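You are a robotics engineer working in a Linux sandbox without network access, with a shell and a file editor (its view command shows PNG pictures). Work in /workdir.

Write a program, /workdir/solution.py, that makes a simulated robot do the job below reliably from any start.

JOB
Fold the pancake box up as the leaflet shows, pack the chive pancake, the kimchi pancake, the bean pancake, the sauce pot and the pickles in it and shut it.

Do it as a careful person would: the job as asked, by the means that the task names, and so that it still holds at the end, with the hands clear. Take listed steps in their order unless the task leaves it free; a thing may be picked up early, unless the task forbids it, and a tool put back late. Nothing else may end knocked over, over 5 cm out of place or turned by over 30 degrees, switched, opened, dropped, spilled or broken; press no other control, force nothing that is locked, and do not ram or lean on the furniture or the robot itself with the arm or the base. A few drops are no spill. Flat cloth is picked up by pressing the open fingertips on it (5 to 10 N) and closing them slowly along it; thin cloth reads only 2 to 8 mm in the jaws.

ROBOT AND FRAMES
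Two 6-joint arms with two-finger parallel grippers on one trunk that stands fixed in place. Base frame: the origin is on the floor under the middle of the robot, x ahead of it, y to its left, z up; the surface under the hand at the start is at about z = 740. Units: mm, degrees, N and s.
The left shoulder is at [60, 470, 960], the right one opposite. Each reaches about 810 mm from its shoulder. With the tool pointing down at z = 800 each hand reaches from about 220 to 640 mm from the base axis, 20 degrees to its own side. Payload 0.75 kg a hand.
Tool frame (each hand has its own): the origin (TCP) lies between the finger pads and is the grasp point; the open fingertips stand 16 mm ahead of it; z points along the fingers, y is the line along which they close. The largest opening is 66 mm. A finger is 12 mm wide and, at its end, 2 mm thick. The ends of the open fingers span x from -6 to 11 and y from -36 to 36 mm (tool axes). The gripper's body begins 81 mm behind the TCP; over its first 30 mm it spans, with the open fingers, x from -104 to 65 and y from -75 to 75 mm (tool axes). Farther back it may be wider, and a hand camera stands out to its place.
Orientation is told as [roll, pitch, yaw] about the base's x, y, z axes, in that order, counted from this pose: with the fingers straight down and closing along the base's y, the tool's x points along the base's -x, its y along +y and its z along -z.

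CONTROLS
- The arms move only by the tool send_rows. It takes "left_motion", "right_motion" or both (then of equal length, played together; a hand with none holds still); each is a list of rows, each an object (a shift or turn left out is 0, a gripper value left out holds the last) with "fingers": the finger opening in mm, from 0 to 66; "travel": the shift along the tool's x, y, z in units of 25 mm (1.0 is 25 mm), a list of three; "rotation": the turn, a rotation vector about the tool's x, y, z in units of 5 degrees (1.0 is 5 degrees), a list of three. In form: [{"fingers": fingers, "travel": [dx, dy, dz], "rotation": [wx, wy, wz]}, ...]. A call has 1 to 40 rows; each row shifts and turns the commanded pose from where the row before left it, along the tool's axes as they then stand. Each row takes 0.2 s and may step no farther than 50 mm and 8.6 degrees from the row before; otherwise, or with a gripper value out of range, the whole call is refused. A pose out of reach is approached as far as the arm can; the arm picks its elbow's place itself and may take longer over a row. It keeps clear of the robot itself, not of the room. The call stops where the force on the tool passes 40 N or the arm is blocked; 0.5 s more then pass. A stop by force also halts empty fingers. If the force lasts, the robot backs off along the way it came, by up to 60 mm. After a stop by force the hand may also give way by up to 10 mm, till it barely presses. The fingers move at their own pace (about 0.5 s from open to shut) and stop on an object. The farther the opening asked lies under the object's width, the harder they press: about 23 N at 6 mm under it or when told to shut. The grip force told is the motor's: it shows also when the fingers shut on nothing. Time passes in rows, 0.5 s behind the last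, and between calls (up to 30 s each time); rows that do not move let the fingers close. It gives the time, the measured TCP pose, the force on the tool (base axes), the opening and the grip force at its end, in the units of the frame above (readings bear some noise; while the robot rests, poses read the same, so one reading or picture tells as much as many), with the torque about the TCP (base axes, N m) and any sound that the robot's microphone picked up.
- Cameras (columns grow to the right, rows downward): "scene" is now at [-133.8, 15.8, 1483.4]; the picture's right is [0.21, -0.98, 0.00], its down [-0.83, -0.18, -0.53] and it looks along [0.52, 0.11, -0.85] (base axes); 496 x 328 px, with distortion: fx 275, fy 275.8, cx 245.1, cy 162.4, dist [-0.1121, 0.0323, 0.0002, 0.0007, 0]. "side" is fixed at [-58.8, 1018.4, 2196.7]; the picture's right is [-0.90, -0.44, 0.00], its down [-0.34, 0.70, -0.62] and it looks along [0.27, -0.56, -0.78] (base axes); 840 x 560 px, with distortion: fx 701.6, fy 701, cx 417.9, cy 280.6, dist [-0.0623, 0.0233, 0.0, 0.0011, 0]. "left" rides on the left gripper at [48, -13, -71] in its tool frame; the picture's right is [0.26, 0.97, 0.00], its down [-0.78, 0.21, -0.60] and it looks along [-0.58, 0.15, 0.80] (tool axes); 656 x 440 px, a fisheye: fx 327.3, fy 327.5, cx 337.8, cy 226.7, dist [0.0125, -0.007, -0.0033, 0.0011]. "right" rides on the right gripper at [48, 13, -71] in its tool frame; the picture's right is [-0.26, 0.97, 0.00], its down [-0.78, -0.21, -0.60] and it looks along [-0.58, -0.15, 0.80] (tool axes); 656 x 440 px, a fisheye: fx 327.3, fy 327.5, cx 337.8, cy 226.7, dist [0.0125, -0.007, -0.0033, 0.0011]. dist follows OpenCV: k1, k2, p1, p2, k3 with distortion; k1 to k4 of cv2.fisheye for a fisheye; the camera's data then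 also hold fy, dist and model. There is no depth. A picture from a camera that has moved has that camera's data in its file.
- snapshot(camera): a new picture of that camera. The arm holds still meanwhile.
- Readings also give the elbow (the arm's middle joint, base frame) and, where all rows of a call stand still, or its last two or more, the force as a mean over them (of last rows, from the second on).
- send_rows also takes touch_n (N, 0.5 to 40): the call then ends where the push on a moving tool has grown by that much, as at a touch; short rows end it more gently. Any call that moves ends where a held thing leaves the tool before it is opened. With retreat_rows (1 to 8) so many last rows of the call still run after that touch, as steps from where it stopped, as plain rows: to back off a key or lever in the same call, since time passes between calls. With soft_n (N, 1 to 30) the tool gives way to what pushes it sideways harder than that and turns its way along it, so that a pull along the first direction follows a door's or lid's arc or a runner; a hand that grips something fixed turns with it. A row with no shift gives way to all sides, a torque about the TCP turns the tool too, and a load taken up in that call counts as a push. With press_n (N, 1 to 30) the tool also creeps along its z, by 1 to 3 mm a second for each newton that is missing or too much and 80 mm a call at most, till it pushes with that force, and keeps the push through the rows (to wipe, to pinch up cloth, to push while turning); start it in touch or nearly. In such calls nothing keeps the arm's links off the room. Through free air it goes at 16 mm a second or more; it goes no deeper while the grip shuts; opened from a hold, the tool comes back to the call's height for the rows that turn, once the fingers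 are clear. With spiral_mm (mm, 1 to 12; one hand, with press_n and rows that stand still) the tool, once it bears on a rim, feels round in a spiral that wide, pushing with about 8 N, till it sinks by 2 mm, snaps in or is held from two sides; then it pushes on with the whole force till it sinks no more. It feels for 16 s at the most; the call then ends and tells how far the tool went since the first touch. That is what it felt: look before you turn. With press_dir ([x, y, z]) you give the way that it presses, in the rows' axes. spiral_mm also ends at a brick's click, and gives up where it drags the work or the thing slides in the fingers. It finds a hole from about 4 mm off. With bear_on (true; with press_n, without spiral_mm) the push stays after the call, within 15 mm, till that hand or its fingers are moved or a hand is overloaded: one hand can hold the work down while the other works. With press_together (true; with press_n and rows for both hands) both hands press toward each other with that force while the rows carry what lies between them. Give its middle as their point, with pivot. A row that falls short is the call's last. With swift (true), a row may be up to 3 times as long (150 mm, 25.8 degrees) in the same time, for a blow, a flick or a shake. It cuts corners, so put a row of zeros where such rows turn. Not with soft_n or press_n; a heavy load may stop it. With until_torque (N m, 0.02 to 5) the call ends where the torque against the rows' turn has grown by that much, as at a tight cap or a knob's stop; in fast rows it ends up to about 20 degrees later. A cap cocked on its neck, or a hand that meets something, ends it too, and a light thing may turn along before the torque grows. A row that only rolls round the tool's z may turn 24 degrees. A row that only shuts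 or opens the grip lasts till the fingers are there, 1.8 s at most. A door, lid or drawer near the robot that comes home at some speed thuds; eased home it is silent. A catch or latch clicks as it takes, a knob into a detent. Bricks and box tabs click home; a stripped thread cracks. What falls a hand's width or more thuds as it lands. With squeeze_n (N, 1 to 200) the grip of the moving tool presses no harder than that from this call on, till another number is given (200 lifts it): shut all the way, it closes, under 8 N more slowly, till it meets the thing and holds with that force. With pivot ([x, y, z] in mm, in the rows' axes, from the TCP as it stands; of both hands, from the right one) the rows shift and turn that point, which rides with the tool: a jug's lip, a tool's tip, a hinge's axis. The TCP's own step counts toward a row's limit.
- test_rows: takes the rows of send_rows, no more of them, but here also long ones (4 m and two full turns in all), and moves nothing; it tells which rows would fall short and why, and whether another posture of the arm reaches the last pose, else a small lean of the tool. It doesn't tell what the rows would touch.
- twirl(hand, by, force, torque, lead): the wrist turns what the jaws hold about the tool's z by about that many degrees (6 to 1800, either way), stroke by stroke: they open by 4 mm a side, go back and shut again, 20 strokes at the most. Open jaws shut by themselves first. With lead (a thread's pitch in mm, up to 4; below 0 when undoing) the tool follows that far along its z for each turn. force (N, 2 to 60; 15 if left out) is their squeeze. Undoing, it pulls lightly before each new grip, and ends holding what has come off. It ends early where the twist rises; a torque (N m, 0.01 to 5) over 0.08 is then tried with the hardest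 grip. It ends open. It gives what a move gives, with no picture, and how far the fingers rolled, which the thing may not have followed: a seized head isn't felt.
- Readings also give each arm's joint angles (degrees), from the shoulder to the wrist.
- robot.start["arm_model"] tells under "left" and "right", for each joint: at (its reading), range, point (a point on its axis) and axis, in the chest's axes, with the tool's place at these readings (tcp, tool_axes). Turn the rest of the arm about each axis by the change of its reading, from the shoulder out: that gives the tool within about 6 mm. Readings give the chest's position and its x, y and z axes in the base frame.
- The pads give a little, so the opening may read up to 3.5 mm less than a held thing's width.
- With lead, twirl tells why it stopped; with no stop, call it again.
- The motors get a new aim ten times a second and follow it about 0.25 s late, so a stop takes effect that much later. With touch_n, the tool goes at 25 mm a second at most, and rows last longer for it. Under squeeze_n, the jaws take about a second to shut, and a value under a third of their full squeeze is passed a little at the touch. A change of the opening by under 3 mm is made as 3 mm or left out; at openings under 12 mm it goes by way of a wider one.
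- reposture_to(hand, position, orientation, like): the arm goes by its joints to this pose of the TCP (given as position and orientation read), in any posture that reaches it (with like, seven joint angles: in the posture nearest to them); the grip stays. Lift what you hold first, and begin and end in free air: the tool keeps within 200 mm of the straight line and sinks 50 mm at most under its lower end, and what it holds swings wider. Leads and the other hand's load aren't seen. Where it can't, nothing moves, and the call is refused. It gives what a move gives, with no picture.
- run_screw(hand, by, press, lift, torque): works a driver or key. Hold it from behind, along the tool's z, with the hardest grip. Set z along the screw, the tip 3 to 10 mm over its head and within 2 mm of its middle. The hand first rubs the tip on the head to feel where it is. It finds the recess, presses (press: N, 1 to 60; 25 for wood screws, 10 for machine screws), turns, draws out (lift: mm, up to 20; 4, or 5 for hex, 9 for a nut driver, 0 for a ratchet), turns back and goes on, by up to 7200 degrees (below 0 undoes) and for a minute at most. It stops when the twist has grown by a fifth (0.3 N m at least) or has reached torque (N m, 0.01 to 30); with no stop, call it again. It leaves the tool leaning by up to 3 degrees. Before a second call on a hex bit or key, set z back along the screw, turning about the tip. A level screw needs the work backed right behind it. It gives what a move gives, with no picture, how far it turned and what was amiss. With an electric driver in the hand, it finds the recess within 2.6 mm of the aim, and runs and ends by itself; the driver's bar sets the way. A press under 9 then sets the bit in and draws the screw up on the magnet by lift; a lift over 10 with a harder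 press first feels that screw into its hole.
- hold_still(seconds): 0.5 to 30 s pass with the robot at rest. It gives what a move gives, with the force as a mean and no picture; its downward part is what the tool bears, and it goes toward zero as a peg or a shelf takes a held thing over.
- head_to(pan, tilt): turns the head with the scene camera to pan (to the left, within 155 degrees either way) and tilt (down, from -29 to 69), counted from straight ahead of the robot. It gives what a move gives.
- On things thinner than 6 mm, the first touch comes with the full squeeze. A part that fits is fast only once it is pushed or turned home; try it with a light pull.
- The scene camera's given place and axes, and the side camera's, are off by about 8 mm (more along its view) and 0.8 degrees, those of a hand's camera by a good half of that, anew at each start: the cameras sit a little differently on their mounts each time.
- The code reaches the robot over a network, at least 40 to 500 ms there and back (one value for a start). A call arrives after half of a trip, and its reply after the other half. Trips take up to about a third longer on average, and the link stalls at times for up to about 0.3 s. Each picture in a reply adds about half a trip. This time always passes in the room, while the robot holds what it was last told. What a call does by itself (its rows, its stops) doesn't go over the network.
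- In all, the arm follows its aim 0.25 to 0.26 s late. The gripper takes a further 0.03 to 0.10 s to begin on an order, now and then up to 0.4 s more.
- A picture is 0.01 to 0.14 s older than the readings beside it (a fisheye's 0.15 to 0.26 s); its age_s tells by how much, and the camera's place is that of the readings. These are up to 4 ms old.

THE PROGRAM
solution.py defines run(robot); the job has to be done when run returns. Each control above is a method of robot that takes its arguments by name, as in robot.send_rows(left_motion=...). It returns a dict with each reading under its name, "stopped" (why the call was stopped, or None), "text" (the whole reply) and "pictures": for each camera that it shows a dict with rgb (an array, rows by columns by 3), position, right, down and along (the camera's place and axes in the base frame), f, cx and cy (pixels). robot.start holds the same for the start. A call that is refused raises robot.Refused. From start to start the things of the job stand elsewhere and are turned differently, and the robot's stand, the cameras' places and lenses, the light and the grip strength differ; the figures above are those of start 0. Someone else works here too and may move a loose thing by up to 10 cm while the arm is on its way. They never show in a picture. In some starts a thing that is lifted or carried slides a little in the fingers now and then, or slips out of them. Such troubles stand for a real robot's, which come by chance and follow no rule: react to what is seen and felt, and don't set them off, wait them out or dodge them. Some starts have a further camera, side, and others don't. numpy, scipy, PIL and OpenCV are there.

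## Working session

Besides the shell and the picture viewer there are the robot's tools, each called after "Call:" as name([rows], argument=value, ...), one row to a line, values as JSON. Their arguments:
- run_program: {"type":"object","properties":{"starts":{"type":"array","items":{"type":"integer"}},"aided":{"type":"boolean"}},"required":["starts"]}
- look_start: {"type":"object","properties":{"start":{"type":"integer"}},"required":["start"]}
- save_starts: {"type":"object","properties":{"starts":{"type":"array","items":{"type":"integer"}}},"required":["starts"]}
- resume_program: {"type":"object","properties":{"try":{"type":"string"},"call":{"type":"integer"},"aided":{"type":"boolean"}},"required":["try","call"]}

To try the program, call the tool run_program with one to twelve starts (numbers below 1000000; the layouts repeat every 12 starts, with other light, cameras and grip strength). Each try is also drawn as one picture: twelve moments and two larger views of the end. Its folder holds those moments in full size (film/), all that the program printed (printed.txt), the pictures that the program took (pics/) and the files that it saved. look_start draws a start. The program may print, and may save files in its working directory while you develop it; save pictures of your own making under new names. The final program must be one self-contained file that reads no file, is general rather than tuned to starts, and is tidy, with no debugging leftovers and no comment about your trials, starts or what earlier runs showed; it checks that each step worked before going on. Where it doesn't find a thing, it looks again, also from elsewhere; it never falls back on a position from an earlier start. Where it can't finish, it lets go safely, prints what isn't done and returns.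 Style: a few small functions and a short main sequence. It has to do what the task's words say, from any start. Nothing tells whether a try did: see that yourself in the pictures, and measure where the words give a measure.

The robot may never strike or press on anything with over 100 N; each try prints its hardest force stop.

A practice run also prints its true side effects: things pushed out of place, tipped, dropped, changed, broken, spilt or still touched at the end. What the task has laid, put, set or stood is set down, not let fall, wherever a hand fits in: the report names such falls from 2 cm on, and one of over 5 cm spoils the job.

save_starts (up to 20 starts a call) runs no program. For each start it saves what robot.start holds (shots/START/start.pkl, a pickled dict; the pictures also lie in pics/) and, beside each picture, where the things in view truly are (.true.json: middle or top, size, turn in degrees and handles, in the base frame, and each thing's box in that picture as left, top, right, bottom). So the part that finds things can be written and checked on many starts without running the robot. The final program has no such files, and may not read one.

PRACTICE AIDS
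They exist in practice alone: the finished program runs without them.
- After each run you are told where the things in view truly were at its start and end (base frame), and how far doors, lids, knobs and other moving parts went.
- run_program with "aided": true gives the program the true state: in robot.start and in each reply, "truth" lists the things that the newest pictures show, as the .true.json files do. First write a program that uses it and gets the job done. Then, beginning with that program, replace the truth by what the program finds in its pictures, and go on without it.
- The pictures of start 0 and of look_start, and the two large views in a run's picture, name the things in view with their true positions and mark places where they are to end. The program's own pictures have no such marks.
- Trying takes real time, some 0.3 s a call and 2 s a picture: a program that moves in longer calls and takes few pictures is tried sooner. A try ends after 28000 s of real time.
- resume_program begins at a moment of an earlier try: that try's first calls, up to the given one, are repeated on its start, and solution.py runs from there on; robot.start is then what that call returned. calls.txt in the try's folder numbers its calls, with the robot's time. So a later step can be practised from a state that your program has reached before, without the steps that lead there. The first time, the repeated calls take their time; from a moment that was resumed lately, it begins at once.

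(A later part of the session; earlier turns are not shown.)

```bash
cd /workdir; ls w; ls runs | tail -5
```

```text
Q.pkl
a.png
all.png
b.png
base.py
cal.pkl
cam.py
core.py
d1.py
dev.py
dry.sh
e1.py
e2.py
e3.py
e4.py
e5.py
e6.py
e7.py
e8.py
e9.py
fing.py
fit0.py
fit1.py
fit2.py
fit3.py
fit4.py
he.npy
lay.py
left_mount.npy
lg.py
lib0.py
mk.py
prof.py
rig.py
rig_old.py
right_mount.npy
room.py
s1.py
s2.py
s2_closing_ok.py
scan.py
v.py
036_start7
037_start7
038_start7
039_start7
040_start7
```

```bash
cd /workdir/w; cat core.py rig.py room.py
```

```text
import re
import cv2
import numpy as np
from dataclasses import dataclass, replace
from scipy.spatial import cKDTree
from scipy.spatial.transform import Rotation

# ---------------------------------------------------------------- geometry

X, Y, Z = np.eye(3)
DOWN = np.diag([-1.0, 1.0, -1.0])
TABLE = 740.0


def rot(axis, degrees):
    """Rotation matrix about a unit axis."""
    return cv2.Rodrigues(np.radians(degrees) * np.asarray(axis, float))[0]


def unit(v):
    return np.asarray(v) / (np.linalg.norm(v, axis=-1, keepdims=True) + 1e-12)


def capped(v, most):
    return v * min(1, most / (np.linalg.norm(v) + 1e-12))


def turn_between(a, b):
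    """Rotation vector, in degrees and in the axes a, that takes a to b."""
    return Rotation.from_matrix(a.T @ b).as_rotvec(degrees=True)


def sin(degrees):
    return np.sin(np.radians(degrees))


def cos(degrees):
    return np.cos(np.radians(degrees))


def atan(y, x):
    return np.degrees(np.arctan2(y, x))


def acos(x):
    return np.degrees(np.arccos(np.clip(x, -1, 1)))


# ---------------------------------------------------------------- arms

UPPER, FORE, HAND, CRANK = 305.9, 300.0, 199.7, 11.3
TIP = np.array([4.1, 0.0, 16.4])
GIVE = np.array([0.6, 0.216, 0.25, 1.5, 0.6, 2.0])  # degrees a joint yields per N m
EASY = np.array([0, 0, 0, 0, 40, 0])


class Arm:
    """One arm: its kinematics, and commands that allow for friction, sag and load."""

    def __init__(self, name, reply):
        self.name = name
        self.shoulder = np.array([60.0, 470.0 if name == "left" else -470.0, 960.0])
        self.signs = np.array([-1, 1, 1, -1, 1, -1]) if name == "left" else np.ones(6)
        self.offsets = np.zeros(6)
        self.drag = np.array([[.05, .55, .4, .15, .1, .1], [0] * 6, [0, -.1, -.13, -.8, -.5, 0]]).T.copy()
        spread = np.array([[.1, .3, .3, .1, .1, .1], [0, .04, .04, 0, 0, 0], [0, .04, .04, .4, .3, 0]]).T
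        self.doubt = np.array([np.diag(s ** 2) for s in spread])
        self.read(reply)
        self.rebase()

    def read(self, reply):
        angles = reply[self.name + "_orientation"]
        self.reading = (np.array(reply[self.name + "_position"], float),
                        Rotation.from_euler("xyz", angles, degrees=True).as_matrix() @ DOWN)
        self.joints = np.delete(reply[self.name + "_joint angles"], 2) * self.signs
        self.force = np.array(reply[self.name + "_force"], float)
        self.opening = reply[self.name + "_opening"]

    def rebase(self):
        """Take the measured pose as the commanded one, as the robot does after a stop."""
        self.command, self.unsure = self.reading, True
        self.aim = self.joints + self.offsets
        self.heading, self.trim = np.zeros(6), np.zeros(6)
        self.push = np.zeros(3)
        self.gap = self.opening

    def forward(self, q):
        """Fingertip midpoint and tool axes at the joint angles q."""
        waist = rot(Z, q[0])
        upper, fore = waist @ rot(Y, q[1] + CRANK), waist @ rot(Y, q[1] + q[2])
        axes = fore @ rot(Z, q[3]) @ rot(Y, q[4]) @ rot(Z, q[5])
        return self.shoulder + UPPER * upper[:, 2] + FORE * fore[:, 2] + axes @ (TIP + HAND * Z), axes

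    def wrist(self, tip, axes):
        return tip - axes @ (TIP + HAND * Z) - self.shoulder

    def inverse(self, tip, axes, like):
        """The joint angles nearest to `like` that give this pose."""
        wrist = self.wrist(tip, axes)
        span = np.clip(np.linalg.norm(wrist), 50, UPPER + FORE - 1)
        waist, slope = atan(wrist[1], wrist[0]), acos(unit(wrist)[2])
        upper = slope - acos((UPPER ** 2 + span ** 2 - FORE ** 2) / (2 * UPPER * span))
        fore = slope + acos((FORE ** 2 + span ** 2 - UPPER ** 2) / (2 * FORE * span))
        m = (rot(Z, waist) @ rot(Y, fore)).T @ axes
        roll, pitch, spin = atan(m[1, 2], m[0, 2]), acos(m[2, 2]), atan(m[2, 1], -m[2, 0])
        arm = [waist, upper - CRANK, fore - upper + CRANK]
        flipped = [roll - np.copysign(180, roll), -pitch, spin - np.copysign(180, spin)]
        return min(np.array([arm + [roll, pitch, spin], arm + flipped]), key=lambda q: abs(q - like).sum())

    def jacobian(self, q):
        """Fingertip travel in mm per degree of each joint."""
        tip = self.forward(q)[0]
        return np.array([self.forward(q + step)[0] - tip for step in 0.01 * np.eye(6)]).T * 100

    def compliance(self):
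        """Fingertip travel in mm per newton."""
        jacobian = self.jacobian(self.aim)
        return jacobian * GIVE @ jacobian.T * 0.0573

    def where(self):
        """True fingertip midpoint and tool axes; the pose reading is finer than the joints' readings."""
        (tip, axes), (read_tip, read_axes) = self.forward(self.joints + self.offsets), self.forward(self.joints)
        tcp, fine_axes = self.reading
        return tip + tcp + fine_axes @ TIP - read_tip, axes @ read_axes.T @ fine_axes

    def drag_terms(self):
        """Per joint: the way it moves, that times its load, and its load from gravity."""
        q = self.aim
        fore = rot(Y, q[1] + q[2])
        rolled = fore @ rot(Z, q[3])
        hand = 0.71 * np.cross(Z, rolled @ rot(Y, q[4]) @ Z)
        elbow = 3.75 * sin(q[1] + q[2]) + hand[1]
        load = np.array([0, elbow + 6.45 * sin(q[1] + CRANK), elbow, hand @ fore[:, 2], hand @ rolled[:, 1], 0])
        return np.c_[self.heading, self.heading * abs(load), load]

    def row(self, q, gap, push):
        """The row that brings the joints to q while the fingertips exert `push`."""
        self.heading = np.clip(self.heading + (q - self.aim) / 0.15, -1, 1)
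        self.aim, self.gap, self.push = q, gap, push
        lead = (self.drag_terms() * self.drag).sum(1) + GIVE * (push @ self.jacobian(q)) * 0.0573
        tip, axes = self.forward(q - self.offsets + self.trim + lead)
        old_tcp, old_axes = self.command
        shift, turn = capped(tip - axes @ TIP - old_tcp, 48), capped(turn_between(old_axes, axes), 8.3)
        self.command = (old_tcp + shift, old_axes @ rot(turn, 1))
        return {"travel": (shift @ old_axes / 25).tolist(), "rotation": (turn / 5).tolist(),
                "fingers": float(np.clip(gap, 0, 66))}

    def learn(self):
        """Refine friction and sag from where a move through free air came to rest."""
        if self.unsure:
            return
        tcp, axes = self.command
        lag = self.inverse(tcp + axes @ TIP, axes, self.joints) - self.joints
        for j, terms in enumerate(self.drag_terms()):
            if abs(terms[0]) > 0.99:
                gain = self.doubt[j] @ terms / (terms @ self.doubt[j] @ terms + 0.15 ** 2)
                self.drag[j] += gain * np.clip(lag[j] - terms @ self.drag[j], -0.6, 0.6)
                self.doubt[j] -= np.outer(gain, terms @ self.doubt[j])


# ---------------------------------------------------------------- motion in the box's frame

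@dataclass
class Pose:
    """Fingertip midpoint, tool axes, opening and the force to exert, in the box's frame."""
    at: np.ndarray
    axes: np.ndarray
    gap: float
    push: np.ndarray

    def moved(self, shift, **changes):
        return replace(self, at=self.at + shift, **changes)

    def pushing(self, push):
        return replace(self, push=np.array(push, float))

    def above(self, height):
        return self.moved(max(0, height - self.at[2]) * Z, push=np.zeros(3))


def pose(at, axes, gap=0, finger=None, push=(0, 0, 0)):
    """A pose with the fingertips' midpoint at `at`, or with the fingertip on the side `finger` there."""
    side = 0 if finger is None else np.sign(axes[:, 1] @ finger)
    return Pose(np.array(at, float) - side * gap / 2 * axes[:, 1], axes, gap, np.array(push, float))


def upright(yaw):
    """Tool axes with the fingers down and the back of the hand facing `yaw`."""
    return rot(Z, yaw) @ DOWN


def lean(toward, degrees):
    """The rotation that tips the wrist toward a level direction."""
    return rot(unit(np.cross(Z, toward)), degrees)


class Frame:
    """The box's frame: x away from the robot, y toward the lid, z up; a mirror image if the lid lies right."""

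    def __init__(self, origin, toward_lid):
        self.origin = np.array([origin[0], origin[1], TABLE])
        y = unit([toward_lid[0], toward_lid[1], 0])
        self.sense = np.sign(y[1])
        self.axes = np.c_[self.sense * np.cross(y, Z), y, Z]

    def world(self, points):
        return np.asarray(points) @ self.axes.T + self.origin

    def local(self, points):
        return (points - self.origin) @ self.axes

    def world_pose(self, p):
        return self.world(p.at), self.axes @ p.axes * [1, self.sense, 1]

    def local_pose(self, tip, axes, gap, push):
        return Pose(self.local(tip), self.axes.T @ axes * [1, self.sense, 1], gap, push @ self.axes)


class Rig:
    """Both arms, moved by poses in the box's frame."""

    def __init__(self, robot):
        self.robot = robot
        self.arms = [Arm(name, robot.start) for name in ("left", "right")]
        self.frame = Frame([400, 0], Y)
        self.angles = {}

    @property
    def back(self):
        """The arm on the lid's side."""
        return self.arms[int(self.frame.sense < 0)]

    @property
    def front(self):
        return self.other(self.back)

    def other(self, arm):
        return self.arms[arm is self.arms[0]]

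    def call(self, control, **arguments):
        reply = getattr(self.robot, control)(**arguments)
        if "left_position" in reply:
            for arm in self.arms:
                arm.read(reply)
        return reply

    def aimed(self, arm):
        return self.frame.local_pose(*arm.forward(arm.aim), arm.gap, arm.push)

    def reached(self, arm):
        return self.frame.local_pose(*arm.where(), arm.opening, arm.push)

    def line(self, arm, poses, step):
        """Joint targets, a row each, along straight lines through the poses."""
        q, a, targets = arm.aim, self.aimed(arm), []
        for b in poses:
            turn = turn_between(a.axes, b.axes)
            rows = max(np.linalg.norm(b.at - a.at) / step, np.linalg.norm(turn) / min(step, 6),
                       np.linalg.norm(b.push - a.push) / 3)
            for s in np.linspace(0, 1, int(rows) + 2)[1:]:
                p = Pose(a.at + s * (b.at - a.at), a.axes @ rot(turn, s), 0, 0)
                q = arm.inverse(*self.frame.world_pose(p), q)
                targets.append((q, a.gap + s * (b.gap - a.gap), self.frame.axes @ (a.push + s * (b.push - a.push))))
            a = b
        return targets

    def swing(self, arm, goal, like):
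        """Joint targets that turn the wrist's joints evenly while the fingertips go straight."""
        tip, axes = self.frame.world_pose(goal)
        first, last = arm.aim, arm.inverse(tip, axes, like)
        start = arm.forward(first)[0]
        rows = max(np.linalg.norm(tip - start) / 35, abs(last - first).sum() / 9)
        targets = []
        for s in np.linspace(0, 1, int(rows) + 2)[1:]:
            q = first + s * (last - first)
            for _ in range(4):
                jacobian = arm.jacobian(q)[:, :3]
                miss = start + s * (tip - start) - arm.forward(q)[0]
                q[:3] += np.linalg.solve(jacobian.T @ jacobian + 3 * np.eye(3), jacobian.T @ miss)
            targets.append((q, goal.gap, np.zeros(3)))
        return targets

    def play(self, plans, wait=1, carrying=False, **options):
        """Send joint targets; an arm without any keeps its own. Tells whether they ran to the end."""
        plans = {arm: plans.get(arm, [(arm.aim, arm.gap, arm.push)]) for arm in self.arms}
        done, count = 0, max(map(len, plans.values())) + wait
        while done < count:
            batch = range(done, min(done + 40, count))
            rows = {arm.name + "_motion": [arm.row(*plan[min(i, len(plan) - 1)]) for i in batch]
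                    for arm, plan in plans.items()}
            stop = self.call("send_rows", **rows, **options)["stopped"]
            if not stop:
                done += 40
            elif "left the tool" in stop and not carrying:
                done += max(1, int(re.findall(r"\d+", stop + " 1")[0]))
                for arm in self.arms:
                    arm.command, arm.unsure = arm.reading, True
            else:
                for arm in self.arms:
                    arm.rebase()
                return False
        for arm in self.arms:
            arm.aim = arm.inverse(*arm.forward(arm.aim), arm.joints)
        return True

    def go(self, arm, *poses, step=20, **options):
        return self.play({arm: self.line(arm, poses, step)}, **options)

    def reposture(self, arm, tcp, axes, like):
        """Command a pose outright, so that the commanded pose is known again."""
        angles = Rotation.from_matrix(axes @ DOWN).as_euler("xyz", degrees=True)
        self.call("reposture_to", hand=arm.name, position=list(map(float, tcp)), orientation=angles.tolist(),
                  like=np.insert(like * arm.signs, 2, 0).tolist())
        arm.command, arm.unsure = (np.array(tcp, float), axes), False

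    def travel(self, goals, height=110):
        """Take one or both arms up, across and down to poses in free air."""
        def leg(plans):
            if plans:
                self.play(plans)
                for moved in plans:
                    moved.learn()
        here = {arm: self.aimed(arm) for arm in goals}
        leg({arm: self.line(arm, [p.above(0), p.above(height)], 25) for arm, p in here.items() if p.at[2] < height - 1})
        for arm in goals:
            arm.trim[:] = 0
            if arm.unsure:
                self.reposture(arm, *arm.command, arm.joints)
        leg({arm: self.swing(arm, p.above(height), arm.inverse(*self.frame.world_pose(p), EASY))
             for arm, p in goals.items()})
        leg({arm: self.line(arm, [p], 20) for arm, p in goals.items() if p.at[2] < height - 1})

    def settle(self, arm, within=1.0):
        """Take out what is left of the position error, in free air."""
        goal = arm.aim
        for _ in range(3):
            if np.linalg.norm(arm.where()[0] - arm.forward(goal)[0]) < within:
                break
            arm.aim = arm.joints + arm.offsets
            miss = goal - arm.aim
            miss[3:] = 0
            arm.aim = goal - miss
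            arm.trim += np.where(miss * arm.heading > 0, miss, 0) * (abs(arm.heading) > 0.99)
            self.play({arm: [(goal, arm.gap, arm.push)]})


# ---------------------------------------------------------------- the box

def both_halves(half):
    return half + [(-x, y) for x, y in half[::-1]]


def blank():
    """Each panel's parent, the way it runs from its crease, the crease's place that way, and its outline."""
    panels = {
        "base": (None, X, 0, both_halves([(101.5, -96.5), (101.5, 96.5)])),
        "front": ("base", -Y, 96.5, both_halves([(101.5, -96.5), (101.5, -144.7)])),
        "top": ("front", -Y, 144.7, both_halves([(99, -144.7), (98.5, -151.2)])),
        "inner": ("top", -Y, 151.2, both_halves([(98.5, -151.2), (95.5, -197), (74, -197), (72, -200),
                                                 (38, -200), (36, -197)])),
        "back": ("base", Y, 96.5, both_halves([(101.5, 96.5), (101.5, 144.7)])),
        "lid": ("back", Y, 144.7, both_halves([(97, 144.7), (97, 328)])),
        "flap": ("lid", Y, 328, both_halves([(92.4, 328), (80.5, 368)]))}
    for s, end in ((1, "far "), (-1, "near ")):
        for name, parent, way, crease, outline in (
                ("side", "base", s * X, 101.5, [(101.5, -93.3), (149.7, -93.3), (149.7, 93.3), (101.5, 93.3)]),
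                ("front ear", end + "side", -Y, 93.3,
                 [(103.5, -93.3), (103.5, -152.4), (137.7, -152.4), (147.7, -131.5), (147.7, -93.3)]),
                ("back ear", end + "side", Y, 93.3,
                 [(103.5, 93.3), (103.5, 149), (137.7, 149), (147.7, 129), (147.7, 93.3)]),
                ("wing", "lid", s * X, 97, [(97, 149), (105, 153), (115.2, 159.8), (125.2, 172.8),
                                            (137, 194.5), (137, 305.5), (97, 321.5)])):
            panels[end + name] = (parent, way, crease, [(s * x, y) for x, y in outline])
    return panels


PANELS = blank()


def folded(name, points, angles):
    """Where points of a panel of the flat blank lie when the creases stand at these angles."""
    while name:
        parent, way, crease, _ = PANELS[name]
        hinge = crease * way + 1.5 * Z
        points, name = (points - hinge) @ rot(np.cross(way, Z), angles.get(name, 0)).T + hinge, parent
    return points


def rim(name, step=6):
    """Points round a panel of the flat blank."""
    corners = np.array([(x, y, 1.5) for x, y in PANELS[name][3]])
    return np.vstack([np.linspace(a, b, int(np.linalg.norm(b - a) / step) + 1, endpoint=False)
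                      for a, b in zip(corners, np.roll(corners, -1, 0))])


def walls(angles, without=()):
    """Points on the edges of all panels that stand up."""
    points = np.vstack([folded(name, rim(name), angles) for name in PANELS if name not in without])
    return np.vstack([points[points[:, 2] > 12], -99 * Z])


# ---------------------------------------------------------------- room for the hands

def shell(*spans, step=14):
    grid = np.stack(np.meshgrid(*[np.linspace(a, b, int((b - a) / step) + 2) for a, b in spans], indexing="ij"), -1)
    outside = np.ones(grid.shape[:3], bool)
    outside[1:-1, 1:-1, 1:-1] = False
    return grid[outside]


GRIPPER = np.vstack([shell((-20, 20), (-77, 77), (-100, -73)), shell((20, 67), (-30, 30), (-93, -72)),
                     shell((-110, -40), (-22, 22), (-138, -92)), shell((-38, 25), (-35, 35), (-225, -100))]) - TIP
FOREARM = shell((-28, 28), (-32, 32), (-FORE, 0), step=33)
FINGER = np.array([(x, y, z) for z in np.linspace(16.4, -73, 12)
                   for low, high in [(np.interp(-z, [-16.4, 50, 73], [-1, -26, -20]),
                                      np.interp(-z, [-16.4, 35, 50, 73], [9.3, 20, 29, 20]))]
                   for x, y in ((low, (16.4 - z) * 0.088), (high, (16.4 - z) * 0.088), (4, (16.4 - z) * 0.088),
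                                (4, np.interp(-z, [-16.4, 10, 35, 57], [2, 13, 22, 26])))]) - TIP


def hull(arm, q, gap):
    """Points on the fingers, and on the rest of the hand and the forearm, in the robot's frame."""
    tip, axes = arm.forward(q)
    finger = FINGER + gap / 2 * Y
    forearm = FOREARM @ (rot(Z, q[0]) @ rot(Y, q[1] + q[2])).T + arm.wrist(tip, axes) + arm.shoulder
    return np.vstack([finger, finger * [1, -1, 1]]) @ axes.T + tip, np.vstack([GRIPPER @ axes.T + tip, forearm])


def slack(frame, arm, poses, hands=None, card=None):
    """By how many mm a path keeps within the arm's range and clear of the room, the other hand and the card."""
    room, last = [], EASY
    for p in poses:
        tip, axes = frame.world_pose(p)
        q = arm.inverse(tip, axes, last)
        fingers, body = hull(arm, q, p.gap)
        x, y, z = (points := np.vstack([fingers, body])).T
        room += [582 - np.linalg.norm(arm.wrist(tip, axes)), 5 * (67 - q[1]), 2 * (160 - abs(q[3])),
                 3 * (120 - q[4]), 3 * (q[4] + 100), 3 * (abs(q[4]) - 8), 2 * (165 - abs(q[5])),
                 np.hypot(np.maximum(x - 175, 0), np.maximum(z - 833, 0)).min() - 42,
                 np.where((abs(y) < 330) & (z < 1020), 605 + 0.4 * (z - TABLE) - x, 99).min(),
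                 body[:, 2].min() - TABLE - 32]
        if last is not EASY:
            room.append(90 - abs(q - last).max())
        if hands:
            room.append(hands.query(points, distance_upper_bound=60)[0].min() - 20)
        if card:
            room.append(3 * (card.query(points, distance_upper_bound=30)[0].min() - 4))
        last = q
    return min(room)


def swept(frame, arm, poses):
    """All that an arm takes up in these poses."""
    return cKDTree(np.vstack([part for p in poses for part in hull(arm, arm.inverse(*frame.world_pose(p), EASY), p.gap)]))


def best(score, *ranges, tries=250):
    """The values that score highest; each range is (least, liked, most)."""
    least, liked, most = np.array(ranges, float).T
    random = np.random.default_rng(0)

    def worth(values):
        return min(score(*values), 15) - 6 * np.linalg.norm((values - liked) / (most - least + 1e-9))
    top, top_worth = liked, worth(liked)
    for spread in np.geomspace(0.6, 0.03, tries):
        values = np.clip(top + spread * (most - least) * random.normal(size=len(top)), least, most)
        if (new := worth(values)) > top_worth:
            top, top_worth = values, new
    return top
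```

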